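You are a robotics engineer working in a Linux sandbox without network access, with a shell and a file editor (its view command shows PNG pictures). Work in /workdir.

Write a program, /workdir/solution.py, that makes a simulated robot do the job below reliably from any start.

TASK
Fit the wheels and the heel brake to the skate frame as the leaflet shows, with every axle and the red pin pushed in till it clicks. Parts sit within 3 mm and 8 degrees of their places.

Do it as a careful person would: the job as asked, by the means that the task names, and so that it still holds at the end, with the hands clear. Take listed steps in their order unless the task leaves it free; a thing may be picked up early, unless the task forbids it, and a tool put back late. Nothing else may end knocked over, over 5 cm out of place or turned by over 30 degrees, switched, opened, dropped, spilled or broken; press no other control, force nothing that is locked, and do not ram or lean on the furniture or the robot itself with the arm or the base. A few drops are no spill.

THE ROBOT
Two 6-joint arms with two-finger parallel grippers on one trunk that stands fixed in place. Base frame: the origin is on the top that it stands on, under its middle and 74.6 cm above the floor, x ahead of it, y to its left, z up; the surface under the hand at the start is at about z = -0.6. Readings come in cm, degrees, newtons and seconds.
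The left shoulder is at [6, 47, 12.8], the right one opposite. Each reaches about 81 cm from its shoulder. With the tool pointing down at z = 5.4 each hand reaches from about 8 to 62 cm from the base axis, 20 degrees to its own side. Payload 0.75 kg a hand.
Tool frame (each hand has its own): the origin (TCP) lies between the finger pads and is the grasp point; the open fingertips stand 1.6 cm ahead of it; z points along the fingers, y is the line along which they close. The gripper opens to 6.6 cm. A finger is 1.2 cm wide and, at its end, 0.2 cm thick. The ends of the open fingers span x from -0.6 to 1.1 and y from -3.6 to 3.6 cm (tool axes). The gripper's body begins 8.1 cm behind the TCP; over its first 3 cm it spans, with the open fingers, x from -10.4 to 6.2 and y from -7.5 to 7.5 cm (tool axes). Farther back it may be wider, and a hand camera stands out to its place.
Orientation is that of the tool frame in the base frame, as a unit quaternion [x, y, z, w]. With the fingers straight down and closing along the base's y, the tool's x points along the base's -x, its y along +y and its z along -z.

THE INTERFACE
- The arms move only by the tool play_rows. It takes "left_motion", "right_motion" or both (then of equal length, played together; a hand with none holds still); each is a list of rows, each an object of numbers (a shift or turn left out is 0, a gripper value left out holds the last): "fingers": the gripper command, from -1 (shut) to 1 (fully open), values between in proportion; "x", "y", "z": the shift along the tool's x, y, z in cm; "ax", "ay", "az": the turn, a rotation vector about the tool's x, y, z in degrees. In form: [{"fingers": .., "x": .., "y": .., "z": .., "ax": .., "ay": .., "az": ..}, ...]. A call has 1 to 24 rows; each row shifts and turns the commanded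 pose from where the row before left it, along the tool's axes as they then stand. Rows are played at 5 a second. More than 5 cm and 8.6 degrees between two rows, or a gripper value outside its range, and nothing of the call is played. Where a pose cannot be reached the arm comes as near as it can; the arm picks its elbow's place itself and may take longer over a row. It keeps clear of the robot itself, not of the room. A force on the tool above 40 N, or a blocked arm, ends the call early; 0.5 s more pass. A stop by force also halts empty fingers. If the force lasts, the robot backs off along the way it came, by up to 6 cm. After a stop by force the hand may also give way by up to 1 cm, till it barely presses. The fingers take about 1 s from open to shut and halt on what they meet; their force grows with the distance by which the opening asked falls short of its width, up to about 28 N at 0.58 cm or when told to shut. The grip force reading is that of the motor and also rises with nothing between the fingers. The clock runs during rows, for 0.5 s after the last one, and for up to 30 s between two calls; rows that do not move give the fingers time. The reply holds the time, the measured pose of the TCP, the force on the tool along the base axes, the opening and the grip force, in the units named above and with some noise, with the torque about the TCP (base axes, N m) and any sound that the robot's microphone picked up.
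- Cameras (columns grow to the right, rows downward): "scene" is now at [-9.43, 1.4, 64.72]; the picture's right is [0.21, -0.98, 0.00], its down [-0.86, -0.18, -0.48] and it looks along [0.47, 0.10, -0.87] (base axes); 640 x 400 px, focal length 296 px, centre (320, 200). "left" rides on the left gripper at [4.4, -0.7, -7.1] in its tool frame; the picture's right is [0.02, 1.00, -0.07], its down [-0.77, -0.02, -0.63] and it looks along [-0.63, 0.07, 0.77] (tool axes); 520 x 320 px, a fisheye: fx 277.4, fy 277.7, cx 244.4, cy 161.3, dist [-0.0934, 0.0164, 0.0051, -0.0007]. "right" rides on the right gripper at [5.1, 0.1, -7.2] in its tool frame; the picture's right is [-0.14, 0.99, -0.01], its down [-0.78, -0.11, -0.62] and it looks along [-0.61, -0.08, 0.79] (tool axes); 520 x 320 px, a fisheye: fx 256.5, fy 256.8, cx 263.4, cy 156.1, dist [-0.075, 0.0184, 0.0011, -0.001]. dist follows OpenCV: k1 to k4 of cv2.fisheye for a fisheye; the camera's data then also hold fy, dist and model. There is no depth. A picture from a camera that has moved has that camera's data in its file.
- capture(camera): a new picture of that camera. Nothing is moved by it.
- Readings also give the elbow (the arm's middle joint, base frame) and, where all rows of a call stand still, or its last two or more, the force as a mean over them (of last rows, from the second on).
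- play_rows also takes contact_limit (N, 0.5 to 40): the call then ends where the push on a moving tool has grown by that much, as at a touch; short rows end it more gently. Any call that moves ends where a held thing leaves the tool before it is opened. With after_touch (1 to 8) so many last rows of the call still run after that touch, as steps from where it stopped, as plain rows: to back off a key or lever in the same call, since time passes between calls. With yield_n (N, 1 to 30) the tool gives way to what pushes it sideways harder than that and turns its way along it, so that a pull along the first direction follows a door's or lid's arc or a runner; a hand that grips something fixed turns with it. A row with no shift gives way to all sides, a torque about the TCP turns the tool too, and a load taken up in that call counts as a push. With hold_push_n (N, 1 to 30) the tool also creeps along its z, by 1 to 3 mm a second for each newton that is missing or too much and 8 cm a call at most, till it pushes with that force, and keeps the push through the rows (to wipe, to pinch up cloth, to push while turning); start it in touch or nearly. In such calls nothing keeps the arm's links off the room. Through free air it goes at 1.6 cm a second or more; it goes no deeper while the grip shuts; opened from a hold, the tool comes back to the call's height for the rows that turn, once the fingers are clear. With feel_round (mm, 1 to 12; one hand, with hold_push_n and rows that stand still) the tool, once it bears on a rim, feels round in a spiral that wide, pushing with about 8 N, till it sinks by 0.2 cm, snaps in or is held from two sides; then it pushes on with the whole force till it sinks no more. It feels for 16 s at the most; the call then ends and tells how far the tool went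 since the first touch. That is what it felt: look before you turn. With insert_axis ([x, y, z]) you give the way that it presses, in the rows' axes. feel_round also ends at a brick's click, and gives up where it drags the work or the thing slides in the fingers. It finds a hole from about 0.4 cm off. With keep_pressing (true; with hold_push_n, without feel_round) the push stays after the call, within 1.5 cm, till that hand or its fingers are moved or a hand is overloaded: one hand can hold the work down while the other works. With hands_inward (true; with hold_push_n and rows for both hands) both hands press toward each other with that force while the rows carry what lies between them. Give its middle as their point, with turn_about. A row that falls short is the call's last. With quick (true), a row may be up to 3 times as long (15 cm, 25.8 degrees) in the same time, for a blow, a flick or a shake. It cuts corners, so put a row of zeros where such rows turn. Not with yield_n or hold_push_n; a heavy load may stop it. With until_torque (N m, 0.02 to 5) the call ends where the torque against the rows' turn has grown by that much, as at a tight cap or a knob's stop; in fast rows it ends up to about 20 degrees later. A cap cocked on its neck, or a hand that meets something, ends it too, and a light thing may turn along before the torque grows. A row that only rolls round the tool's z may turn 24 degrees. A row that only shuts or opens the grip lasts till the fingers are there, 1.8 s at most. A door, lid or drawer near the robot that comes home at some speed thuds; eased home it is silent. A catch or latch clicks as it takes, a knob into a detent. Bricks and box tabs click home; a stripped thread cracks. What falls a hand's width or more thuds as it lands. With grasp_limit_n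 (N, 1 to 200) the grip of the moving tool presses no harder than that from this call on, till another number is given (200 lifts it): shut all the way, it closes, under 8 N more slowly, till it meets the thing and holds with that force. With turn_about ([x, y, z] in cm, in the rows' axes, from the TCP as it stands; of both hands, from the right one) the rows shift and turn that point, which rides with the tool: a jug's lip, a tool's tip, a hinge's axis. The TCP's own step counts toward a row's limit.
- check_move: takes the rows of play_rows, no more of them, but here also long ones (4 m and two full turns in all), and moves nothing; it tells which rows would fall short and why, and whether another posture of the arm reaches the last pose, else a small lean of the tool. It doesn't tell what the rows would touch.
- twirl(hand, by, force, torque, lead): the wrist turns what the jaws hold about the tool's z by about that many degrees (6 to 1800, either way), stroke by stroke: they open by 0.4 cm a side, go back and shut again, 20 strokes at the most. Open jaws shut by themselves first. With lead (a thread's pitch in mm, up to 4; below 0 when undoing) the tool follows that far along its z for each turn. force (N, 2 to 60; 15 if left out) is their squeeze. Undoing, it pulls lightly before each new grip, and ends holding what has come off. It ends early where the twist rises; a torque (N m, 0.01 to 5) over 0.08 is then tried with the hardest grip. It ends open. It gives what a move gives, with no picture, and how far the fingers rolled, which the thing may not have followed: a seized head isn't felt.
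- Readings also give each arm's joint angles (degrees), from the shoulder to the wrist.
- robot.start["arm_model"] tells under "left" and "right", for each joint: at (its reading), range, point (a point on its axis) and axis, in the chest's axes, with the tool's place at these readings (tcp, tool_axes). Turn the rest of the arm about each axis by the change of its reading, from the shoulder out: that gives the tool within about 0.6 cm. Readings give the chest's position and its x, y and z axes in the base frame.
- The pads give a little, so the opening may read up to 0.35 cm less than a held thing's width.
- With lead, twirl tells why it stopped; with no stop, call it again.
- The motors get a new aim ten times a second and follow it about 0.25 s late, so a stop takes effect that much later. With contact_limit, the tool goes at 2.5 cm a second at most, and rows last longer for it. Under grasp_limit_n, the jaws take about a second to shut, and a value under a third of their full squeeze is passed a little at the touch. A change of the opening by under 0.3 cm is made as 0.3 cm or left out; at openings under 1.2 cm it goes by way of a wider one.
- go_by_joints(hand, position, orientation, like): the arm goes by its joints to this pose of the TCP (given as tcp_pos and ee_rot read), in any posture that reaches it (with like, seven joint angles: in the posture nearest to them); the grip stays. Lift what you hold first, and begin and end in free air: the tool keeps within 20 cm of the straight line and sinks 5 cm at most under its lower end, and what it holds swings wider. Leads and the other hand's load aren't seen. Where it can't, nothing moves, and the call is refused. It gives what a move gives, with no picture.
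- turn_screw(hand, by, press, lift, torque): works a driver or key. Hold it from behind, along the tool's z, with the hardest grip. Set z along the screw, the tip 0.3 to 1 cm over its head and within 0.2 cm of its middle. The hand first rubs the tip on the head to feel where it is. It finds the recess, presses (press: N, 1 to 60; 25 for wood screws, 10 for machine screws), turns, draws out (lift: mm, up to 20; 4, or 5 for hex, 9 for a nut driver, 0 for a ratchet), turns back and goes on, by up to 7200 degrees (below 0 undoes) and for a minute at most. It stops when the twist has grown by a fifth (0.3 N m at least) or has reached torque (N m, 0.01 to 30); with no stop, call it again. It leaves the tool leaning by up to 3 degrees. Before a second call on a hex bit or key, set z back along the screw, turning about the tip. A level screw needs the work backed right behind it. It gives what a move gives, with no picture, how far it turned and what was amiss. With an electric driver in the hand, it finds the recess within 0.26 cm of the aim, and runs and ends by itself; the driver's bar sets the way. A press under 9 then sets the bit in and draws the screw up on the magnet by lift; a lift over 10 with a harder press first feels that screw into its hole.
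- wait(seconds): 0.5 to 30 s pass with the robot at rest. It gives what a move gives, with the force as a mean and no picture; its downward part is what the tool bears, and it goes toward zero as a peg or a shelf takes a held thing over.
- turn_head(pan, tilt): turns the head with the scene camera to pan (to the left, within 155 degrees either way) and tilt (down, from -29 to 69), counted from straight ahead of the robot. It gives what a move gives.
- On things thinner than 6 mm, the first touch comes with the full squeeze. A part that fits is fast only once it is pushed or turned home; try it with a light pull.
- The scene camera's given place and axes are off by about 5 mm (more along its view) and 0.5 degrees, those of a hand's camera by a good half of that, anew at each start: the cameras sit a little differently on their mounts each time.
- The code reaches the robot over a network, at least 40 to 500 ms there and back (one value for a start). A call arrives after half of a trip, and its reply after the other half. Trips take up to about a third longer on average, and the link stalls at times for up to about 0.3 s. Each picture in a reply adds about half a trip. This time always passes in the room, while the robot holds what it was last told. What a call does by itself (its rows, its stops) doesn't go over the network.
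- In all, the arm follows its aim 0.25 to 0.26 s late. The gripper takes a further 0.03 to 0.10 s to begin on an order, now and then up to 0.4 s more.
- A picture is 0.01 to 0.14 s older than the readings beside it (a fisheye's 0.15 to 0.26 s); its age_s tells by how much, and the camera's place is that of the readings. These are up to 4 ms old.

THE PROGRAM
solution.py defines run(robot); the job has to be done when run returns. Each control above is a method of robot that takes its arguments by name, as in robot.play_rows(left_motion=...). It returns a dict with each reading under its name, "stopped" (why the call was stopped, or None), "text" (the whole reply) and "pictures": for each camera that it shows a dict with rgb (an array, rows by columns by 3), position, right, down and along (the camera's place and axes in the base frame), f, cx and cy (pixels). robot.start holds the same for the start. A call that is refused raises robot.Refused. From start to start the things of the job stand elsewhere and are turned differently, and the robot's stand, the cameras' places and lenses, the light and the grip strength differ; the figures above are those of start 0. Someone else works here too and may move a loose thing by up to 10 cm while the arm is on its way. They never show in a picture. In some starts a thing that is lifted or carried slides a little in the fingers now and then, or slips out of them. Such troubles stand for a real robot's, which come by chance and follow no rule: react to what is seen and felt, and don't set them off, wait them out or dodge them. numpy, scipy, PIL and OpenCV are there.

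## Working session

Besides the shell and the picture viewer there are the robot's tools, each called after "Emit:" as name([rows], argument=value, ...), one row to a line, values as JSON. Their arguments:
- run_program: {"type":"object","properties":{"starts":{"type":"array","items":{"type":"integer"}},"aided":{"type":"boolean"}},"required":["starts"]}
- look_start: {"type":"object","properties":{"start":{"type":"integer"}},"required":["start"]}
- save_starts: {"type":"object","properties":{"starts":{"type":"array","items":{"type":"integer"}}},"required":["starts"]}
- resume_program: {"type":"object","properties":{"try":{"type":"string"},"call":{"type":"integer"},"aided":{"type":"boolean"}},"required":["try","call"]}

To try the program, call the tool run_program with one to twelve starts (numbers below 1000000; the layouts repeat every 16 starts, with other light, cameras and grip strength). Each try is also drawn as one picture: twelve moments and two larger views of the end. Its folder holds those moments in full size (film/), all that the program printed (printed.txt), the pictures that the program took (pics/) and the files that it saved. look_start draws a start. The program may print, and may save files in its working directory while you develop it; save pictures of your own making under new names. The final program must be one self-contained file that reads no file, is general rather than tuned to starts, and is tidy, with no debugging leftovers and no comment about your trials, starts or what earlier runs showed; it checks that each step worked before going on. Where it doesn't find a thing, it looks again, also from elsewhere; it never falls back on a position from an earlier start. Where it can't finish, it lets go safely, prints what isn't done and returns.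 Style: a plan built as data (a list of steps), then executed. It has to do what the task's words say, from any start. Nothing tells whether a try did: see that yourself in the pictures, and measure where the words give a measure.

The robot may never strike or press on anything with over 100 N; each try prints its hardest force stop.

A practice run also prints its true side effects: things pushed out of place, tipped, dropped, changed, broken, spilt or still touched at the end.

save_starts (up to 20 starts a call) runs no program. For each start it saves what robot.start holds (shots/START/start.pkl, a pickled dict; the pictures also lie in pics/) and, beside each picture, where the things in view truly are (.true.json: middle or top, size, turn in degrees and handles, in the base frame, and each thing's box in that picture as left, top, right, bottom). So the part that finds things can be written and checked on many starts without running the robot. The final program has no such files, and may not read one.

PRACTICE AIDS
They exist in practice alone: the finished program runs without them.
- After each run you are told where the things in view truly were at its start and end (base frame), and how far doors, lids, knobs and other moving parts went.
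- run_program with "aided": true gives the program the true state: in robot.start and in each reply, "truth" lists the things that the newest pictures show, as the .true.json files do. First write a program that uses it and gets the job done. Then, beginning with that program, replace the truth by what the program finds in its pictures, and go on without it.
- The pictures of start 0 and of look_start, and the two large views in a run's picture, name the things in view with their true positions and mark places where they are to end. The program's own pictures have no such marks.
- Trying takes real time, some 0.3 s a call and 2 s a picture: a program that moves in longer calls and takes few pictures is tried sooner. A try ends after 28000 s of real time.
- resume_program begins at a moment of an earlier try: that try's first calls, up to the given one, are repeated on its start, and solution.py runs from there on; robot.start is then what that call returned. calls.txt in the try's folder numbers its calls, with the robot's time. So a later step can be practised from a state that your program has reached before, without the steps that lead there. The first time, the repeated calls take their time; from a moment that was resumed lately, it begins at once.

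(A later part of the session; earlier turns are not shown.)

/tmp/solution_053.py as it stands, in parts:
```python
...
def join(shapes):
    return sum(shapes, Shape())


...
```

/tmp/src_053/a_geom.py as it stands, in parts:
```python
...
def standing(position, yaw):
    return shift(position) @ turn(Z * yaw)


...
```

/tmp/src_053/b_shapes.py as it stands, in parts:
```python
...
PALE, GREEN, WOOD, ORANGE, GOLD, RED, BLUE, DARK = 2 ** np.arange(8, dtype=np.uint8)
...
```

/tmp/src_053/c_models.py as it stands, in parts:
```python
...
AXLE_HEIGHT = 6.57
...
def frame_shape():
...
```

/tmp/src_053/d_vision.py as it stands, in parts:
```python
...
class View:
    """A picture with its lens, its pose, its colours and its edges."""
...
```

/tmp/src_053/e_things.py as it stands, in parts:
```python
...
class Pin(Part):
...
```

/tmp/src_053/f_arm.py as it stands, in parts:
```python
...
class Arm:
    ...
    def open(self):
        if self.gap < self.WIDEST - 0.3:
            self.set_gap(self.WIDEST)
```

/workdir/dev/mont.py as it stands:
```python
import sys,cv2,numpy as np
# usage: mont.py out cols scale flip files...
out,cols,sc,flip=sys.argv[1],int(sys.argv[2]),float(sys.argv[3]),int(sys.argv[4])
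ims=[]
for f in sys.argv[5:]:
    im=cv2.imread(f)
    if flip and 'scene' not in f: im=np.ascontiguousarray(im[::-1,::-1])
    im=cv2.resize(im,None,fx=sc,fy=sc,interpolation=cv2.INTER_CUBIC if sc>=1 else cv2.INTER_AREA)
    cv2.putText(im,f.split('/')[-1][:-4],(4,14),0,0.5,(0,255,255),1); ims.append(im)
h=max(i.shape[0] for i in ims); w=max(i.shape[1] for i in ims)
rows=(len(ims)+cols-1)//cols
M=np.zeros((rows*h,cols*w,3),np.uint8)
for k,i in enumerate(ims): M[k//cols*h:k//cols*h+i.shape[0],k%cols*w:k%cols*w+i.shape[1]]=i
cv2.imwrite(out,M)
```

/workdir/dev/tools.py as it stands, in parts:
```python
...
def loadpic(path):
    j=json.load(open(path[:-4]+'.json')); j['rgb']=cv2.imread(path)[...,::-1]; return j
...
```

Emit:
run_program(starts=[444,445,446,447,448,449,450,451,452,453,454,455])

```text
start 444: the program ran to its end; ended at 831 s after 374 calls; force stops 0; side effects: none; picture: runs/053_start444/film.png
truly, at the start (base frame, cm): white wheel middle [31.1, 27.8, 3.4], turned -46.0 degrees; orange wheel middle [26.3, 23.0, 3.6], turned -46.0 degrees; orange wheel middle [24.7, 34.3, 3.6], turned -46.0 degrees; white wheel middle [19.8, 29.6, 3.4], turned -46.0 degrees; brake holder middle [33.0, -30.5, 1.1], turned -108.0 degrees; brake pad middle [47.3, -25.2, 1.1], turned -43.0 degrees; gold axle middle [17.4, -25.7, 1.2], turned -73.0 degrees; gold axle middle [18.6, -29.5, 1.2], turned -73.0 degrees; gold axle middle [19.8, -33.3, 1.2], turned -73.0 degrees; black axle middle [21.3, -37.0, 1.2], turned -73.0 degrees; red pin middle [22.5, -40.9, 1.1], turned -73.0 degrees; axle rest middle [19.6, -33.4, 0.3], turned -73.0 degrees; wheel rack middle [25.6, 28.6, 0.5], turned -46.0 degrees; skate leaflet middle [62.1, -2.5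, 12.5], turned -88.0 degrees
truly, at the end (base frame, cm): white wheel middle [34.5, 9.8, 5.8], turned -82.0 degrees; orange wheel middle [36.7, -5.6, 5.8], turned -82.0 degrees; orange wheel middle [35.6, 2.1, 5.8], turned -82.0 degrees; white wheel middle [37.7, -13.3, 5.8], turned -81.0 degrees; brake holder middle [33.0, -30.5, 1.1], turned -108.0 degrees; brake pad middle [47.3, -25.2, 1.1], turned -43.0 degrees; gold axle middle [33.7, 9.7, 5.8], turned -82.0 degrees; gold axle middle [34.8, 2.0, 5.8], turned -82.0 degrees; gold axle middle [35.5, -5.7, 5.8], turned -83.0 degrees; black axle middle [21.4, -37.4, 1.2], turned -73.0 degrees; red pin middle [22.5, -41.2, 1.1], turned -73.0 degrees; axle rest middle [19.6, -33.8, 0.3], turned -73.0 degrees; wheel rack middle [25.4, 28.7, 0.5], turned -45.0 degrees
Done: white wheel into place 4
Done: orange wheel into place 3
Done: orange wheel into place 2
Done: white wheel into place 1
Done: gold axle through wheel 1
Done: gold axle through wheel 2
gold axle through wheel 3: the gold axle is not in its place; trying again
Stopped: can't find the gold axle. Not done: gold axle through wheel 3; brake holder onto the heel; black axle through the holder and wheel 4; brake pad into the holder; red pin through the holder and the pad

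start 445: the program ran to its end; ended at 920 s after 499 calls; force stops 0; side effects: none; picture: runs/053_start445/film.png
truly, at the start (base frame, cm): white wheel middle [29.6, 25.3, 3.2], turned 71.0 degrees; orange wheel middle [23.1, 27.4, 3.4], turned 71.0 degrees; orange wheel middle [32.6, 33.9, 3.4], turned 71.0 degrees; white wheel middle [26.2, 36.2, 3.2], turned 71.0 degrees; brake holder middle [39.5, -20.9, 0.9], turned -90.0 degrees; brake pad middle [46.8, -27.6, 0.9], turned -104.0 degrees; gold axle middle [22.0, -10.3, 1.0], turned -69.0 degrees; gold axle middle [23.4, -14.0, 1.0], turned -69.0 degrees; gold axle middle [26.6, -21.4, 1.0], turned -69.0 degrees; black axle middle [24.8, -17.8, 1.0], turned -69.0 degrees; red pin middle [28.0, -25.1, 0.9], turned -69.0 degrees; axle rest middle [24.6, -17.9, 0.1], turned -69.0 degrees; skate leaflet middle [55.1, -0.9, 12.3], turned -95.0 degrees; wheel rack middle [27.9, 30.8, 0.3], turned -109.0 degrees
truly, at the end (base frame, cm): white wheel middle [35.9, -2.3, 5.6], turned 86.0 degrees; orange wheel middle [36.5, 5.5, 5.6], turned 85.0 degrees; orange wheel middle [37.1, 13.3, 5.6], turned 86.0 degrees; white wheel middle [37.7, 21.1, 5.6], turned 86.0 degrees; brake holder middle [35.6, -6.1, 5.5], turned -94.0 degrees; brake pad middle [35.5, -8.8, 7.1], turned 86.0 degrees; gold axle middle [37.0, 21.1, 5.6], turned -94.0 degrees; gold axle middle [36.4, 13.3, 5.6], turned -94.0 degrees; gold axle middle [35.8, 5.6, 5.6], turned -94.0 degrees; black axle middle [35.2, -2.2, 5.6], turned -94.0 degrees; red pin middle [34.7, -8.8, 6.3], turned -93.0 degrees; wheel rack middle [27.7, 30.9, 0.3], turned -109.0 degrees; axle rest middle [24.6, -18.4, 0.1], turned -69.0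 degrees
Done: white wheel into place 4
Done: orange wheel into place 3
Done: orange wheel into place 2
Done: white wheel into place 1
Done: gold axle through wheel 1
Done: gold axle through wheel 2
Done: gold axle through wheel 3
Done: brake holder onto the heel
Done: black axle through the holder and wheel 4
Done: brake pad into the holder
Done: red pin through the holder and the pad

start 446: the program ran to its end; ended at 894 s after 516 calls; force stops 0; side effects: none; picture: runs/053_start446/film.png
truly, at the start (base frame, cm): white wheel middle [42.4, 39.9, 4.1], turned 120.0 degrees; orange wheel middle [36.5, 36.4, 4.3], turned 120.0 degrees; orange wheel middle [37.7, 47.9, 4.3], turned -59.0 degrees; white wheel middle [31.9, 44.4, 4.1], turned 120.0 degrees; brake holder middle [32.5, -15.5, 1.8], turned -105.0 degrees; brake pad middle [25.8, -26.9, 1.8], turned -134.0 degrees; gold axle middle [10.2, -14.4, 1.9], turned -112.0 degrees; gold axle middle [8.7, -18.1, 1.9], turned -112.0 degrees; gold axle middle [7.2, -21.8, 1.9], turned -112.0 degrees; black axle middle [6.0, -25.7, 1.9], turned -112.0 degrees; red pin middle [4.5, -29.4, 1.8], turned -112.0 degrees; skate leaflet middle [57.3, -10.4, 13.2], turned -88.0 degrees; wheel rack middle [37.1, 42.2, 1.2], turned -60.0 degrees; axle rest middle [7.0, -21.8, 1.0], turned -112.0 degrees
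truly, at the end (base frame, cm): white wheel middle [27.1, -3.1, 6.5], turned 80.0 degrees; orange wheel middle [28.4, 4.5, 6.5], turned 81.0 degrees; orange wheel middle [29.7, 12.2, 6.5], turned -100.0 degrees; white wheel middle [31.0, 19.9, 6.5], turned 81.0 degrees; brake holder middle [26.4, -7.0, 6.4], turned -99.0 degrees; brake pad middle [26.0, -9.6, 8.0], turned -99.0 degrees; gold axle middle [30.3, 20.0, 6.5], turned -100.0 degrees; gold axle middle [29.0, 12.4, 6.5], turned -100.0 degrees; gold axle middle [27.7, 4.7, 6.5], turned -100.0 degrees; black axle middle [26.3, -3.0, 6.5], turned -100.0 degrees; red pin middle [25.3, -9.5, 7.2], turned -99.0 degrees; wheel rack middle [36.8, 42.1, 1.2], turned -60.0 degrees; axle rest middle [6.9, -21.9, 1.0], turned -112.0 degrees
Done: white wheel into place 4
Done: orange wheel into place 3
Done: orange wheel into place 2
Done: white wheel into place 1
Done: gold axle through wheel 1
Done: gold axle through wheel 2
Done: gold axle through wheel 3
Done: brake holder onto the heel
Done: black axle through the holder and wheel 4
Done: brake pad into the holder
Done: red pin through the holder and the pad

start 447: the program ran to its end; ended at 926 s after 494 calls; force stops 0; side effects: none; picture: runs/053_start447/film.png
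truly, at the start (base frame, cm): white wheel middle [51.2, 27.7, 3.5], turned 74.0 degrees; orange wheel middle [44.6, 29.5, 3.8], turned 74.0 degrees; orange wheel middle [53.7, 36.5, 3.8], turned 74.0 degrees; white wheel middle [47.2, 38.4, 3.5], turned 74.0 degrees; brake holder middle [26.9, -16.9, 1.2], turned -123.0 degrees; brake pad middle [35.4, -29.5, 1.3], turned -54.0 degrees; gold axle middle [5.0, -10.4, 1.4], turned -62.0 degrees; gold axle middle [11.0, -20.9, 1.4], turned -62.0 degrees; gold axle middle [8.8, -17.5, 1.4], turned -62.0 degrees; black axle middle [6.9, -14.0, 1.4], turned -63.0 degrees; red pin middle [12.9, -24.4, 1.3], turned -62.0 degrees; wheel rack middle [49.2, 33.1, 0.7], turned -106.0 degrees; axle rest middle [8.6, -17.6, 0.4], turned -62.0 degrees; skate leaflet middle [64.2, -2.7, 12.6], turned -103.0 degrees
truly, at the end (base frame, cm): white wheel middle [31.7, 0.7, 6.0], turned 80.0 degrees; orange wheel middle [33.2, 8.4, 6.0], turned 80.0 degrees; orange wheel middle [34.6, 16.1, 6.0], turned -100.0 degrees; white wheel middle [36.0, 23.8, 6.0], turned -100.0 degrees; brake holder middle [31.0, -3.0, 5.8], turned -100.0 degrees; brake pad middle [30.6, -5.7, 7.5], turned -100.0 degrees; gold axle middle [32.4, 8.6, 6.0], turned -101.0 degrees; gold axle middle [35.3, 23.9, 6.0], turned -101.0 degrees; gold axle middle [33.9, 16.2, 6.0], turned -101.0 degrees; black axle middle [31.0, 0.9, 6.0], turned -101.0 degrees; red pin middle [29.9, -5.6, 6.6], turned -100.0 degrees; wheel rack middle [48.7, 33.2, 0.7], turned -106.0 degrees; axle rest middle [8.7, -17.8, 0.4], turned -62.0 degrees
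Done: white wheel into place 4
Done: orange wheel into place 3
Done: orange wheel into place 2
Done: white wheel into place 1
Done: gold axle through wheel 1
Done: gold axle through wheel 2
Done: gold axle through wheel 3
Done: brake holder onto the heel
Done: black axle through the holder and wheel 4
Done: brake pad into the holder
Done: red pin through the holder and the pad

start 448: the program ran to its end; ended at 948 s after 508 calls; force stops 0; side effects: none; picture: runs/053_start448/film.png
truly, at the start (base frame, cm): white wheel middle [38.5, 29.1, 3.6], turned 81.0 degrees; orange wheel middle [31.8, 30.2, 3.8], turned 81.0 degrees; orange wheel middle [40.0, 38.3, 3.8], turned -100.0 degrees; white wheel middle [33.3, 39.4, 3.6], turned 81.0 degrees; brake holder middle [31.6, -16.8, 1.2], turned -91.0 degrees; brake pad middle [42.0, -26.9, 1.3], turned -109.0 degrees; gold axle middle [22.4, -7.1, 1.4], turned -90.0 degrees; gold axle middle [22.4, -11.1, 1.4], turned -90.0 degrees; gold axle middle [22.4, -15.1, 1.4], turned -90.0 degrees; black axle middle [22.8, -19.1, 1.4], turned -90.0 degrees; red pin middle [22.8, -23.1, 1.3], turned -90.0 degrees; axle rest middle [22.2, -15.1, 0.4], turned -90.0 degrees; wheel rack middle [35.9, 34.3, 0.7], turned -99.0 degrees; skate leaflet middle [61.5, 5.3, 12.7], turned -75.0 degrees
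truly, at the end (base frame, cm): white wheel middle [29.5, -2.0, 6.0], turned 99.0 degrees; orange wheel middle [28.2, 5.7, 6.0], turned 99.0 degrees; orange wheel middle [26.9, 13.4, 6.0], turned -81.0 degrees; white wheel middle [25.7, 21.0, 6.0], turned 100.0 degrees; brake holder middle [30.1, -5.8, 5.8], turned -80.0 degrees; brake pad middle [30.6, -8.5, 7.5], turned -80.0 degrees; gold axle middle [24.9, 20.9, 6.0], turned -81.0 degrees; gold axle middle [26.2, 13.2, 6.0], turned -81.0 degrees; gold axle middle [27.5, 5.5, 6.0], turned -81.0 degrees; black axle middle [28.7, -2.2, 6.0], turned -81.0 degrees; red pin middle [29.9, -8.6, 6.7], turned -79.0 degrees; wheel rack middle [35.6, 34.5, 0.7], turned -98.0 degrees; axle rest middle [22.1, -15.6, 0.4], turned -90.0 degrees
Done: white wheel into place 4
Done: orange wheel into place 3
Done: orange wheel into place 2
Done: white wheel into place 1
Done: gold axle through wheel 1
Done: gold axle through wheel 2
Done: gold axle through wheel 3
Done: brake holder onto the heel
Done: black axle through the holder and wheel 4
Done: brake pad into the holder
Done: red pin through the holder and the pad

start 449: the program ran to its end; ended at 1152 s after 541 calls; force stops 1, the hardest at 40 N; side effects: none; picture: runs/053_start449/film.png
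truly, at the start (base frame, cm): white wheel middle [34.8, 31.4, 3.3], turned 58.0 degrees; orange wheel middle [29.0, 35.0, 3.6], turned 58.0 degrees; orange wheel middle [39.7, 39.2, 3.6], turned -122.0 degrees; white wheel middle [33.9, 42.8, 3.3], turned 58.0 degrees; brake holder middle [36.0, -21.9, 1.0], turned -100.0 degrees; brake pad middle [47.1, -17.1, 1.1], turned -69.0 degrees; gold axle middle [24.4, -21.0, 1.2], turned -118.0 degrees; gold axle middle [22.5, -24.6, 1.2], turned -118.0 degrees; gold axle middle [20.6, -28.1, 1.2], turned -118.0 degrees; black axle middle [19.0, -31.8, 1.2], turned -118.0 degrees; red pin middle [17.2, -35.3, 1.1], turned -118.0 degrees; axle rest middle [20.4, -28.0, 0.2], turned -118.0 degrees; skate leaflet middle [60.2, 7.9, 12.4], turned -81.0 degrees; wheel rack middle [34.4, 37.1, 0.5], turned -122.0 degrees
truly, at the end (base frame, cm): white wheel middle [37.7, 19.7, 5.8], turned -98.0 degrees; orange wheel middle [36.5, 12.0, 5.8], turned -98.0 degrees; orange wheel middle [35.4, 4.3, 5.8], turned 82.0 degrees; white wheel middle [34.2, -3.4, 5.8], turned -98.0 degrees; brake holder middle [33.6, -7.2, 5.6], turned -98.0 degrees; brake pad middle [33.3, -9.8, 7.3], turned -98.0 degrees; gold axle middle [37.0, 19.8, 5.8], turned -99.0 degrees; gold axle middle [35.8, 12.1, 5.8], turned -99.0 degrees; gold axle middle [34.6, 4.4, 5.8], turned -99.0 degrees; black axle middle [33.4, -3.3, 5.8], turned -99.0 degrees; red pin middle [32.5, -9.7, 6.4], turned -98.0 degrees; wheel rack middle [34.2, 37.2, 0.5], turned -122.0 degrees; axle rest middle [20.3, -28.4, 0.2], turned -119.0 degrees
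white wheel into place 4: stopped in row 9 (left hand): the force on the tool passed its limit at 40 N; trying again
Done: white wheel into place 4
Done: orange wheel into place 3
Done: orange wheel into place 2
Done: white wheel into place 1
Done: gold axle through wheel 1
Done: gold axle through wheel 2
Done: gold axle through wheel 3
Done: brake holder onto the heel
Done: black axle through the holder and wheel 4
Done: brake pad into the holder
Done: red pin through the holder and the pad

start 450: the program ran to its end; ended at 959 s after 530 calls; force stops 0; side effects: none; picture: runs/053_start450/film.png
truly, at the start (base frame, cm): white wheel middle [47.8, 18.5, 3.7], turned 58.0 degrees; orange wheel middle [42.2, 22.2, 3.9], turned -122.0 degrees; orange wheel middle [52.7, 26.2, 3.9], turned 58.0 degrees; white wheel middle [47.0, 29.9, 3.7], turned 58.0 degrees; brake holder middle [29.2, -24.9, 1.4], turned -138.0 degrees; brake pad middle [27.5, -36.7, 1.4], turned -106.0 degrees; gold axle middle [12.6, -7.9, 1.5], turned -108.0 degrees; gold axle middle [11.4, -11.7, 1.5], turned -108.0 degrees; gold axle middle [10.1, -15.5, 1.5], turned -108.0 degrees; black axle middle [9.2, -19.4, 1.5], turned -108.0 degrees; red pin middle [8.0, -23.2, 1.4], turned -108.0 degrees; skate leaflet middle [51.8, -11.7, 12.8], turned -114.0 degrees; axle rest middle [9.9, -15.4, 0.6], turned -108.0 degrees; wheel rack middle [47.4, 24.2, 0.8], turned -122.0 degrees
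truly, at the end (base frame, cm): white wheel middle [34.1, 13.5, 6.1], turned 77.0 degrees; orange wheel middle [32.4, 5.9, 6.1], turned -102.0 degrees; orange wheel middle [30.6, -1.7, 6.1], turned -103.0 degrees; white wheel middle [28.9, -9.2, 6.1], turned -103.0 degrees; brake holder middle [28.0, -13.0, 6.0], turned -102.0 degrees; brake pad middle [27.5, -15.7, 7.6], turned -102.0 degrees; gold axle middle [33.4, 13.7, 6.1], turned -103.0 degrees; gold axle middle [31.6, 6.1, 6.1], turned -103.0 degrees; gold axle middle [29.9, -1.5, 6.1], turned -103.0 degrees; black axle middle [28.2, -9.1, 6.1], turned -103.0 degrees; red pin middle [26.7, -15.5, 6.8], turned -102.0 degrees; axle rest middle [9.9, -15.7, 0.6], turned -108.0 degrees; wheel rack middle [47.0, 24.4, 0.8], turned -123.0 degrees
Done: white wheel into place 4
Done: orange wheel into place 3
Done: orange wheel into place 2
Done: white wheel into place 1
Done: gold axle through wheel 1
Done: gold axle through wheel 2
Done: gold axle through wheel 3
Done: brake holder onto the heel
Done: black axle through the holder and wheel 4
Done: brake pad into the holder
Done: red pin through the holder and the pad

start 451: the program ran to its end; ended at 898 s after 490 calls; force stops 0; side effects: none; picture: runs/053_start451/film.png
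truly, at the start (base frame, cm): white wheel middle [26.7, 52.8, 4.2], turned 119.0 degrees; orange wheel middle [20.8, 49.4, 4.4], turned 119.0 degrees; orange wheel middle [22.3, 60.8, 4.4], turned 119.0 degrees; white wheel middle [16.3, 57.6, 4.2], turned 119.0 degrees; brake holder middle [35.8, -9.1, 1.8], turned -78.0 degrees; brake pad middle [46.9, -2.2, 1.9], turned -63.0 degrees; gold axle middle [19.8, -20.2, 2.0], turned -96.0 degrees; gold axle middle [20.6, -8.3, 2.0], turned -96.0 degrees; gold axle middle [19.8, -16.2, 2.0], turned -96.0 degrees; black axle middle [20.2, -12.2, 2.0], turned -96.0 degrees; red pin middle [19.4, -24.2, 1.9], turned -96.0 degrees; skate leaflet middle [44.1, 23.7, 13.3], turned -85.0 degrees; wheel rack middle [21.5, 55.2, 1.3], turned -61.0 degrees; axle rest middle [19.6, -16.2, 1.0], turned -96.0 degrees
truly, at the end (base frame, cm): white wheel middle [30.2, 9.8, 6.6], turned 102.0 degrees; orange wheel middle [27.0, 25.1, 6.6], turned 102.0 degrees; orange wheel middle [28.6, 17.4, 6.6], turned -78.0 degrees; white wheel middle [25.4, 32.8, 6.6], turned -78.0 degrees; brake holder middle [31.0, 6.1, 6.4], turned -78.0 degrees; brake pad middle [31.5, 3.5, 8.1], turned -77.0 degrees; gold axle middle [27.9, 17.3, 6.6], turned -78.0 degrees; gold axle middle [24.7, 32.6, 6.6], turned -78.0 degrees; gold axle middle [26.3, 25.0, 6.6], turned -78.0 degrees; black axle middle [29.5, 9.7, 6.6], turned -78.0 degrees; red pin middle [30.9, 3.3, 7.3], turned -77.0 degrees; wheel rack middle [21.4, 55.2, 1.3], turned -60.0 degrees; skate leaflet middle [44.1, 23.7, 13.3], turned -85.0 degrees; axle rest middle [19.6, -16.4, 1.0], turned -96.0 degrees
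Done: white wheel into place 4
Done: orange wheel into place 3
Done: orange wheel into place 2
Done: white wheel into place 1
Done: gold axle through wheel 1
Done: gold axle through wheel 2
Done: gold axle through wheel 3
Done: brake holder onto the heel
Done: black axle through the holder and wheel 4
Done: brake pad into the holder
Done: red pin through the holder and the pad

start 452: the program ran to its end; ended at 970 s after 522 calls; force stops 0; side effects: none; picture: runs/053_start452/film.png
truly, at the start (base frame, cm): white wheel middle [28.0, 27.2, 4.1], turned 103.0 degrees; orange wheel middle [21.4, 25.6, 4.3], turned 103.0 degrees; orange wheel middle [26.0, 36.1, 4.3], turned 103.0 degrees; white wheel middle [19.3, 34.9, 4.1], turned -77.0 degrees; brake holder middle [35.5, -24.4, 1.8], turned -114.0 degrees; brake pad middle [51.7, -30.7, 1.8], turned -94.0 degrees; gold axle middle [23.6, -24.6, 1.9], turned -73.0 degrees; gold axle middle [24.7, -28.5, 1.9], turned -73.0 degrees; gold axle middle [25.9, -32.3, 1.9], turned -73.0 degrees; black axle middle [27.4, -36.0, 1.9], turned -73.0 degrees; red pin middle [28.5, -39.9, 1.8], turned -73.0 degrees; axle rest middle [25.6, -32.4, 1.0], turned -73.0 degrees; skate leaflet middle [58.2, -0.1, 13.2], turned -92.0 degrees; wheel rack middle [23.7, 31.0, 1.2], turned -77.0 degrees
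truly, at the end (base frame, cm): white wheel middle [32.3, -8.6, 6.5], turned 100.0 degrees; orange wheel middle [30.9, -0.9, 6.5], turned 100.0 degrees; orange wheel middle [29.5, 6.8, 6.5], turned 100.0 degrees; white wheel middle [28.2, 14.5, 6.5], turned -80.0 degrees; brake holder middle [32.9, -12.4, 6.3], turned -79.0 degrees; brake pad middle [33.5, -15.0, 8.0], turned -79.0 degrees; gold axle middle [27.4, 14.4, 6.5], turned -80.0 degrees; gold axle middle [28.8, 6.7, 6.5], turned -80.0 degrees; gold axle middle [30.2, -1.0, 6.5], turned -80.0 degrees; black axle middle [31.5, -8.7, 6.5], turned -80.0 degrees; red pin middle [32.7, -15.2, 7.2], turned -79.0 degrees; axle rest middle [25.6, -32.6, 1.0], turned -74.0 degrees; wheel rack middle [23.4, 31.0, 1.2], turned -77.0 degrees
Done: white wheel into place 4
Done: orange wheel into place 3
Done: orange wheel into place 2
Done: white wheel into place 1
Done: gold axle through wheel 1
Done: gold axle through wheel 2
Done: gold axle through wheel 3
Done: brake holder onto the heel
Done: black axle through the holder and wheel 4
Done: brake pad into the holder
Done: red pin through the holder and the pad

start 453: the program ran to its end; ended at 1070 s after 535 calls; force stops 0; side effects: none; picture: runs/053_start453/film.png
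truly, at the start (base frame, cm): white wheel middle [32.1, 37.5, 3.3], turned 46.0 degrees; orange wheel middle [27.1, 42.1, 3.5], turned 47.0 degrees; orange wheel middle [38.3, 44.2, 3.5], turned 47.0 degrees; white wheel middle [33.4, 48.9, 3.3], turned 47.0 degrees; brake holder middle [29.1, -26.1, 1.0], turned -88.0 degrees; brake pad middle [31.4, -17.0, 1.0], turned -91.0 degrees; gold axle middle [14.1, -13.9, 1.1], turned -76.0 degrees; gold axle middle [15.1, -17.8, 1.1], turned -76.0 degrees; gold axle middle [17.3, -25.5, 1.1], turned -76.0 degrees; black axle middle [16.0, -21.7, 1.1], turned -75.0 degrees; red pin middle [18.3, -29.4, 1.0], turned -76.0 degrees; axle rest middle [15.8, -21.8, 0.2], turned -76.0 degrees; skate leaflet middle [62.1, 1.3, 12.4], turned -112.0 degrees; wheel rack middle [32.8, 43.2, 0.4], turned -133.0 degrees
truly, at the end (base frame, cm): white wheel middle [36.0, 21.4, 5.7], turned -98.0 degrees; orange wheel middle [34.9, 13.7, 5.7], turned -98.0 degrees; orange wheel middle [33.8, 6.0, 5.7], turned -98.0 degrees; white wheel middle [32.7, -1.7, 5.7], turned -98.0 degrees; brake holder middle [32.1, -5.5, 5.5], turned -98.0 degrees; brake pad middle [31.8, -8.2, 7.2], turned -98.0 degrees; gold axle middle [34.1, 13.9, 5.7], turned -98.0 degrees; gold axle middle [35.2, 21.6, 5.7], turned -98.0 degrees; gold axle middle [33.0, 6.1, 5.7], turned -98.0 degrees; black axle middle [31.9, -1.6, 5.7], turned -98.0 degrees; red pin middle [31.1, -8.1, 6.4], turned -98.0 degrees; wheel rack middle [32.2, 43.5, 0.4], turned -135.0 degrees; axle rest middle [15.9, -22.5, 0.2], turned -77.0 degrees
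Done: white wheel into place 4
Done: orange wheel into place 3
Done: orange wheel into place 2
white wheel into place 1: stopped in row 8 (left hand): the held thing left the tool; the commanded pose is now the measured one; trying again
Done: white wheel into place 1
Done: gold axle through wheel 1
Done: gold axle through wheel 2
Done: gold axle through wheel 3
Done: brake holder onto the heel
Done: black axle through the holder and wheel 4
Done: brake pad into the holder
Done: red pin through the holder and the pad

start 454: the program ran to its end; ended at 1091 s after 545 calls; force stops 0; side effects: none; picture: runs/053_start454/film.png
truly, at the start (base frame, cm): white wheel middle [26.9, 46.1, 4.1], turned 74.0 degrees; orange wheel middle [20.3, 47.9, 4.3], turned 74.0 degrees; orange wheel middle [29.3, 54.9, 4.3], turned 74.0 degrees; white wheel middle [22.8, 56.8, 4.1], turned 74.0 degrees; brake holder middle [38.5, -11.3, 1.8], turned -66.0 degrees; brake pad middle [31.1, -7.3, 1.8], turned -88.0 degrees; gold axle middle [23.8, -14.1, 1.9], turned -87.0 degrees; gold axle middle [24.0, -18.1, 1.9], turned -87.0 degrees; gold axle middle [24.2, -22.1, 1.9], turned -87.0 degrees; black axle middle [24.8, -26.1, 1.9], turned -87.0 degrees; red pin middle [25.0, -30.1, 1.8], turned -87.0 degrees; axle rest middle [24.0, -22.1, 1.0], turned -87.0 degrees; skate leaflet middle [55.9, 7.7, 13.2], turned -81.0 degrees; wheel rack middle [24.9, 51.5, 1.2], turned -106.0 degrees
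truly, at the end (base frame, cm): white wheel middle [25.5, 29.1, 6.5], turned -88.0 degrees; orange wheel middle [25.8, 21.3, 6.5], turned -88.0 degrees; orange wheel middle [26.2, 13.6, 6.5], turned -88.0 degrees; white wheel middle [26.5, 5.8, 6.5], turned -88.0 degrees; brake holder middle [26.6, 1.9, 6.4], turned -87.0 degrees; brake pad middle [26.8, -0.8, 8.0], turned -87.0 degrees; gold axle middle [24.8, 29.1, 6.5], turned -88.0 degrees; gold axle middle [25.4, 13.5, 6.5], turned -88.0 degrees; gold axle middle [25.1, 21.3, 6.5], turned -88.0 degrees; black axle middle [25.7, 5.7, 6.5], turned -88.0 degrees; red pin middle [26.0, -0.9, 7.2], turned -87.0 degrees; wheel rack middle [25.5, 51.5, 1.2], turned -108.0 degrees; axle rest middle [23.9, -22.9, 1.0], turned -88.0 degrees
Done: white wheel into place 4
Done: orange wheel into place 3
Done: orange wheel into place 2
white wheel into place 1: stopped in row 4 (left hand): the held thing left the tool; the commanded pose is now the measured one; trying again
Done: white wheel into place 1
Done: gold axle through wheel 1
Done: gold axle through wheel 2
Done: gold axle through wheel 3
Done: brake holder onto the heel
Done: black axle through the holder and wheel 4
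Done: brake pad into the holder
Done: red pin through the holder and the pad

start 455: the program ran to its end; ended at 858 s after 487 calls; force stops 0; side effects: none; picture: runs/053_start455/film.png
truly, at the start (base frame, cm): white wheel middle [51.6, 31.7, 4.1], turned 95.0 degrees; orange wheel middle [44.8, 31.0, 4.3], turned 95.0 degrees; orange wheel middle [50.8, 40.8, 4.3], turned 95.0 degrees; white wheel middle [44.0, 40.3, 4.1], turned 95.0 degrees; brake holder middle [40.8, -13.5, 1.8], turned -130.0 degrees; brake pad middle [36.8, -27.4, 1.8], turned -142.0 degrees; gold axle middle [18.4, -13.8, 1.9], turned -127.0 degrees; gold axle middle [16.0, -17.0, 1.9], turned -127.0 degrees; gold axle middle [13.5, -20.2, 1.9], turned -127.0 degrees; black axle middle [11.4, -23.6, 1.9], turned -127.0 degrees; red pin middle [9.0, -26.8, 1.8], turned -127.0 degrees; axle rest middle [13.3, -20.0, 1.0], turned -127.0 degrees; wheel rack middle [47.8, 36.0, 1.2], turned -85.0 degrees; skate leaflet middle [63.0, 2.9, 13.2], turned -97.0 degrees
truly, at the end (base frame, cm): white wheel middle [33.1, -0.3, 6.5], turned 82.0 degrees; orange wheel middle [34.2, 7.5, 6.5], turned 82.0 degrees; orange wheel middle [35.4, 15.2, 6.5], turned 82.0 degrees; white wheel middle [36.5, 22.9, 6.5], turned 82.0 degrees; brake holder middle [32.5, -4.1, 6.3], turned -98.0 degrees; brake pad middle [32.1, -6.7, 8.0], turned -97.0 degrees; gold axle middle [35.8, 23.0, 6.5], turned -98.0 degrees; gold axle middle [34.6, 15.3, 6.5], turned -98.0 degrees; gold axle middle [33.5, 7.6, 6.5], turned -98.0 degrees; black axle middle [32.4, -0.1, 6.5], turned -98.0 degrees; red pin middle [31.4, -6.7, 7.2], turned -98.0 degrees; wheel rack middle [47.7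, 36.0, 1.2], turned -85.0 degrees; axle rest middle [13.3, -20.1, 1.0], turned -127.0 degrees
Done: white wheel into place 4
Done: orange wheel into place 3
Done: orange wheel into place 2
Done: white wheel into place 1
Done: gold axle through wheel 1
Done: gold axle through wheel 2
Done: gold axle through wheel 3
Done: brake holder onto the heel
Done: black axle through the holder and wheel 4
Done: brake pad into the holder
Done: red pin through the holder and the pad
```

```bash
cd /workdir; awk '$1>=290' runs/053_start444/calls.txt | awk '{printf "%s%s", ($4=="capture"?" C":""), ($4=="capture"?$1" ":".")}' ; echo; python - <<'E'
import cv2,numpy as np,glob
fs=sorted(glob.glob('/workdir/runs/053_start444/pics/*.png'))
print(' '.join(f.split('/')[-1][:-4] for f in fs[-40:]))
E
awk '$1<=75' runs/053_start449/calls.txt | awk '{printf "%s%s", ($4=="capture"?" C":""), ($4=="capture"?$1"@"int($2)" ":".")}'; ls runs/053_start449/pics | grep png | head -40 | tr '\n' ' '
```

```text
. C291 . C293 . C295 .. C298 . C300 .. C303 .. C306 .. C309 .. C312 .. C315 . C317 . C319 . C321 .. C324 .. C327 .. C330 .. C333 . C335 . C337 . C339 .. C342 .. C345 .. C348 .. C351 . C353 .. C356 .. C359 .. C362 .. C365 .. C368 .. C371 ...
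303_right 306_right 308_right 315_right 320_right 322_right 324_right 328_left 333_right 336_scene 338_scene 340_scene 343_left 345_left 348_right 352_left 355_right 358_left 361_right 364_right 366_right 368_right 371_left 374_right 378_left 381_right 383_right 385_right 387_right 391_left 394_right 397_left 400_right 402_right 406_left 409_right 412_left 415_right 419_left 422_right
... C4@10 . C6@18 . C8@25 . C10@30 . C12@36 . C14@42 .. C17@53 . C19@59 . C21@65 . C23@70 . C25@76 . C27@82 .. C30@92 .. C33@97 .. C36@101 .. C39@107 .. C42@118 . C44@122 ...... C51@133 . C53@136 ... C57@145 .. C60@151 .. C63@155 . C65@158 . C67@161 . C69@164 .... C74@173 .000_left.png 000_right.png 000_scene.png 006_scene.png 009_scene.png 012_right.png 015_right.png 018_right.png 021_right.png 026_left.png 029_left.png 032_left.png 035_left.png 038_left.png 041_left.png 045_left.png 049_left.png 053_left.png 057_left.png 061_left.png 064_left.png 072_left.png 074_left.png 080_left.png 083_left.png 087_left.png 089_left.png 092_left.png 094_left.png 100_left.png 105_left.png 109_left.png 113_left.png 120_left.png 124_left.png 126_left.png 130_left.png 133_left.png 138_left.png 143_left.png 
```

```bash
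cd /workdir && P=runs/053_start444/pics; python dev/mont.py /tmp/a.png 3 0.9 1 $P/{315_right,320_right,322_right,324_right,328_left,333_right}.png; P=runs/053_start449/pics; python dev/mont.py /tmp/b.png 3 0.8 1 $P/{053,057,061,064,072,074}_left.png
```

```text
(no output)
```

View /tmp/a.png

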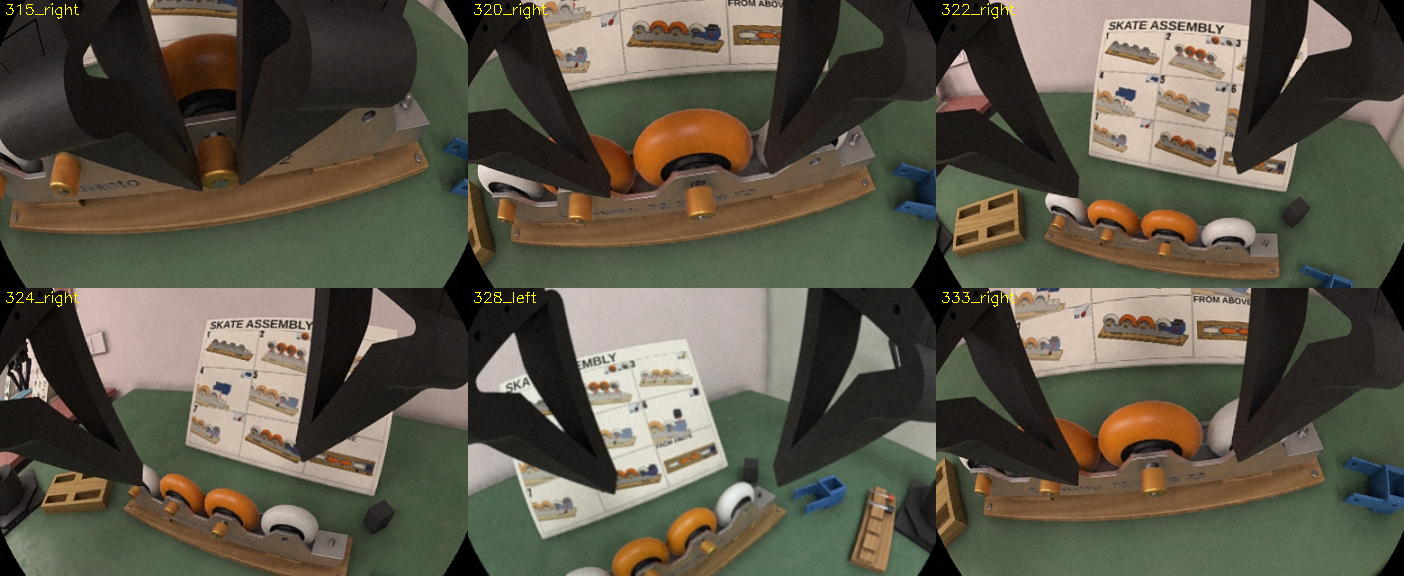

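View /tmp/b.png

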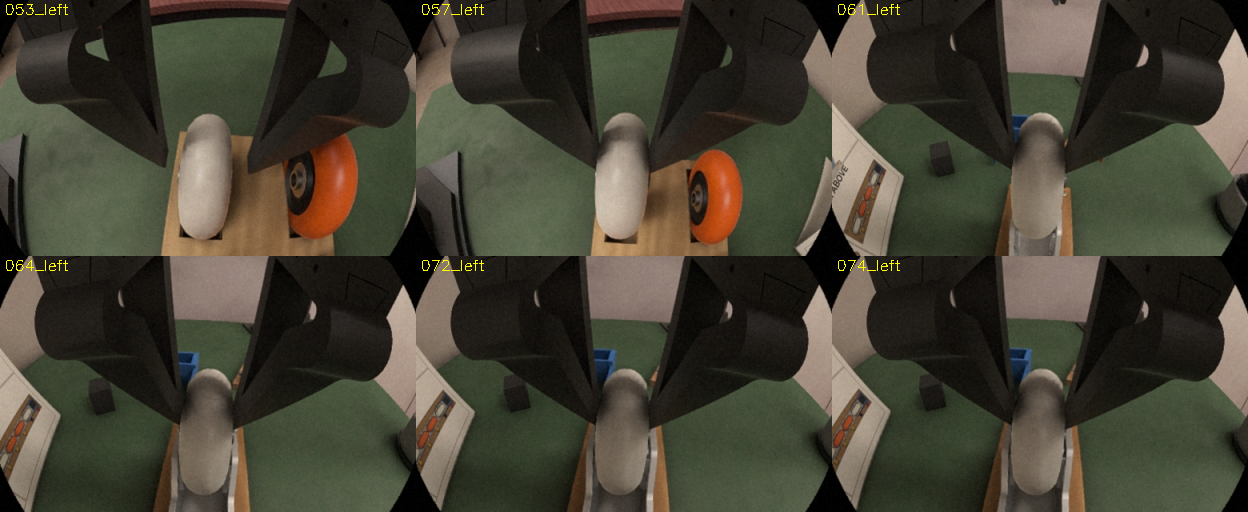

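```bash
cd /workdir && sed -n 1,25p dev/tools.py | cut -c1-200; grep -n "def coloured" -A14 src/d_vision.py; grep -n "GOLD" src/b_shapes.py src/d_vision.py; grep -n "def colours\|def classes" -A28 src/d_vision.py | head -50
```

```text
import json,pickle,glob,sys,os,time
for f in sorted(glob.glob('/workdir/src/*.py')): exec(compile(open(f).read(),f,'exec'))
np.set_printoptions(precision=2,suppress=True,linewidth=170)
def loadpic(path):
    j=json.load(open(path[:-4]+'.json')); j['rgb']=cv2.imread(path)[...,::-1]; return j
def draw(v,items,screen=Shape(),sc=2,edges=False,label='',crop=None):
    im=cv2.resize((255*(v.rgb[...,::-1]/255)**.75).astype(np.uint8),None,fx=sc,fy=sc,interpolation=cv2.INTER_CUBIC)
    if edges:
        for p in (v.matt_edges.pixels+.5)*sc: im[min(int(p[1]),im.shape[0]-1),min(int(p[0]),im.shape[1]-1)]=(255,255,0)
    for s in items:
        P,A=v.outline(s,screen)
        if not len(P): continue
        _,miss,tr=v.matt_edges.match(*v.trace(P,A))
        for p,m,t in zip((v.project(P)+.5)*sc,miss,tr):
            cv2.circle(im,(int(p[0]),int(p[1])),1 if sc>=2 else 0,(0,255,0) if abs(m)<1.2 and t>.3 else (0,0,255),-1)
    if crop is not None:
        c,w,h=crop; im=cv2.getRectSubPix(im,(int(w*sc),int(h*sc)),tuple(float(round(x*sc))+.5 for x in c))
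    if v.fisheye is not None: im=np.ascontiguousarray(im[::-1,::-1])
    cv2.putText(im,label,(4,14),0,.5,(0,255,255),1)
    return im
def sheet(ims,cols,out='/tmp/a.png'):
    h=max(i.shape[0] for i in ims); w=max(i.shape[1] for i in ims)
    M=np.zeros(((len(ims)+cols-1)//cols*h,cols*w,3),np.uint8)
    for k,i in enumerate(ims): M[k//cols*h:k//cols*h+i.shape[0],k%cols*w:k%cols*w+i.shape[1]]=i
    cv2.imwrite(out,M)
162:    def coloured(self, shape, frame, screen=Shape()):
163-        """How far what can be seen of a shape shows in its colours, from 0 to 1; less if little can be seen."""
164-        points, normals, colours = shape.skin
165-        points = carry(frame, points + 0.02 * normals)
166-        pixels = self.project(points)
167-        areas = np.abs((normals @ frame[:3, :3].T * unit(points - self.eye)).sum(axis=1))
168-        areas *= ~shape.bulk().at(frame).hides(points, self.eye)
169-        shown = areas * (self.shows(pixels) & ~screen.hides(points, self.eye))
170-        return shown @ (self.sample(self.colours, pixels) & colours > 0) / max(shown.sum(), 0.4 * areas.sum(), 1)
171-
172-    def outline(self, shape, screen, cell=3.0):
173-        """The samples of a placed shape that show as edges: points and their edges' directions."""
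174-        point, normal, along = shape.samples.transpose(1, 0, 2)
175-        sight = unit(point - self.eye)
176-        curved = ~along.any(axis=1)
src/b_shapes.py:3:PALE, GREEN, WOOD, ORANGE, GOLD, RED, BLUE, DARK = 2 ** np.arange(8, dtype=np.uint8)
src/d_vision.py:5:         GOLD: (0.18, -1.0), RED: (0.8, -0.1), BLUE: (-0.4, 0.4)}
```

```bash
cd /workdir && sed -n 3,6p src/d_vision.py; grep -n "TINTS\|self.colours" src/d_vision.py; awk '/def tints|def colour/{f=1} f&&n++<26' src/d_vision.py | head -32; cat > /tmp/t444.py <<'E'
exec(open('/workdir/dev/tools.py').read())
pin=Pin("gold axle", GOLD | ORANGE, 0.78, 0.39, 4.12)
fs=frame_shape()
F0=standing(np.array([36.15,-1.75,5.8-AXLE_HEIGHT]),8.1)
for n in ('320_right','322_right','324_right','333_right'):
    v=View(loadpic('/workdir/runs/053_start444/pics/%s.png'%n))
    hsv=v.rgb
    # head patches
    print(n, end=' ')
    im=np.zeros(v.rgb.shape,np.uint8)
    for c,col in ((WOOD,(60,100,140)),(ORANGE,(0,120,255)),(GOLD,(0,255,255)),(RED,(0,0,255))): im[(v.colours&c)>0]=col
    globals().setdefault('IMS',[]).append(np.hstack([v.rgb[::-1,::-1,::-1].astype(np.uint8),im[::-1,::-1]])[150:310])
cv2.imwrite('/tmp/a.png',np.vstack(IMS))
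E
python /tmp/t444.py
```

```text
WORK_AREA = box((-12, 80), (-60, 75), (-10, 30))
TINTS = {PALE: (0, 0), GREEN: (-0.23, -0.1), WOOD: (0.21, -0.35), ORANGE: (0.58, -0.75),
         GOLD: (0.18, -1.0), RED: (0.8, -0.1), BLUE: (-0.4, 0.4)}

4:TINTS = {PALE: (0, 0), GREEN: (-0.23, -0.1), WOOD: (0.21, -0.35), ORANGE: (0.58, -0.75),
15:    nearest = np.argmin([((tint - cast - value) ** 2).sum(axis=2) for value in TINTS.values()], axis=0)
16:    colours = np.array(list(TINTS))[nearest]
122:        self.colours = np.pad((name_colours(self.smooth) * self.lit)[1:-1, 1:-1], 1)
170:        return shown @ (self.sample(self.colours, pixels) & colours > 0) / max(shown.sum(), 0.4 * areas.sum(), 1)
    def coloured(self, shape, frame, screen=Shape()):
        """How far what can be seen of a shape shows in its colours, from 0 to 1; less if little can be seen."""
        points, normals, colours = shape.skin
        points = carry(frame, points + 0.02 * normals)
        pixels = self.project(points)
        areas = np.abs((normals @ frame[:3, :3].T * unit(points - self.eye)).sum(axis=1))
        areas *= ~shape.bulk().at(frame).hides(points, self.eye)
        shown = areas * (self.shows(pixels) & ~screen.hides(points, self.eye))
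        return shown @ (self.sample(self.colours, pixels) & colours > 0) / max(shown.sum(), 0.4 * areas.sum(), 1)

    def outline(self, shape, screen, cell=3.0):
        """The samples of a placed shape that show as edges: points and their edges' directions."""
        point, normal, along = shape.samples.transpose(1, 0, 2)
        sight = unit(point - self.eye)
        curved = ~along.any(axis=1)
        keep = ~curved | (np.abs((normal * sight).sum(axis=1)) < 0.066)
        point, normal, along, sight, curved = (a[keep] for a in (point, normal, along, sight, curved))
        along = np.where(curved[:, None], np.cross(normal, sight), along)
        pixels, angles = self.trace(point, along)
        keep = np.flatnonzero(self.shows(pixels))
        keep = keep[~(shape.bulk() + screen.bulk()).hides(point[keep] + 0.03 * normal[keep], self.eye)]
        cells = np.c_[pixels[keep] // cell, np.round(angles[keep] * 4 / np.pi) % 4] @ [4, 4000, 1]
        keep = keep[np.unique(cells, return_index=True)[1]]
        return point[keep], along[keep]

    def trace(self, points, along):
320_right 322_right 324_right 333_right 
```

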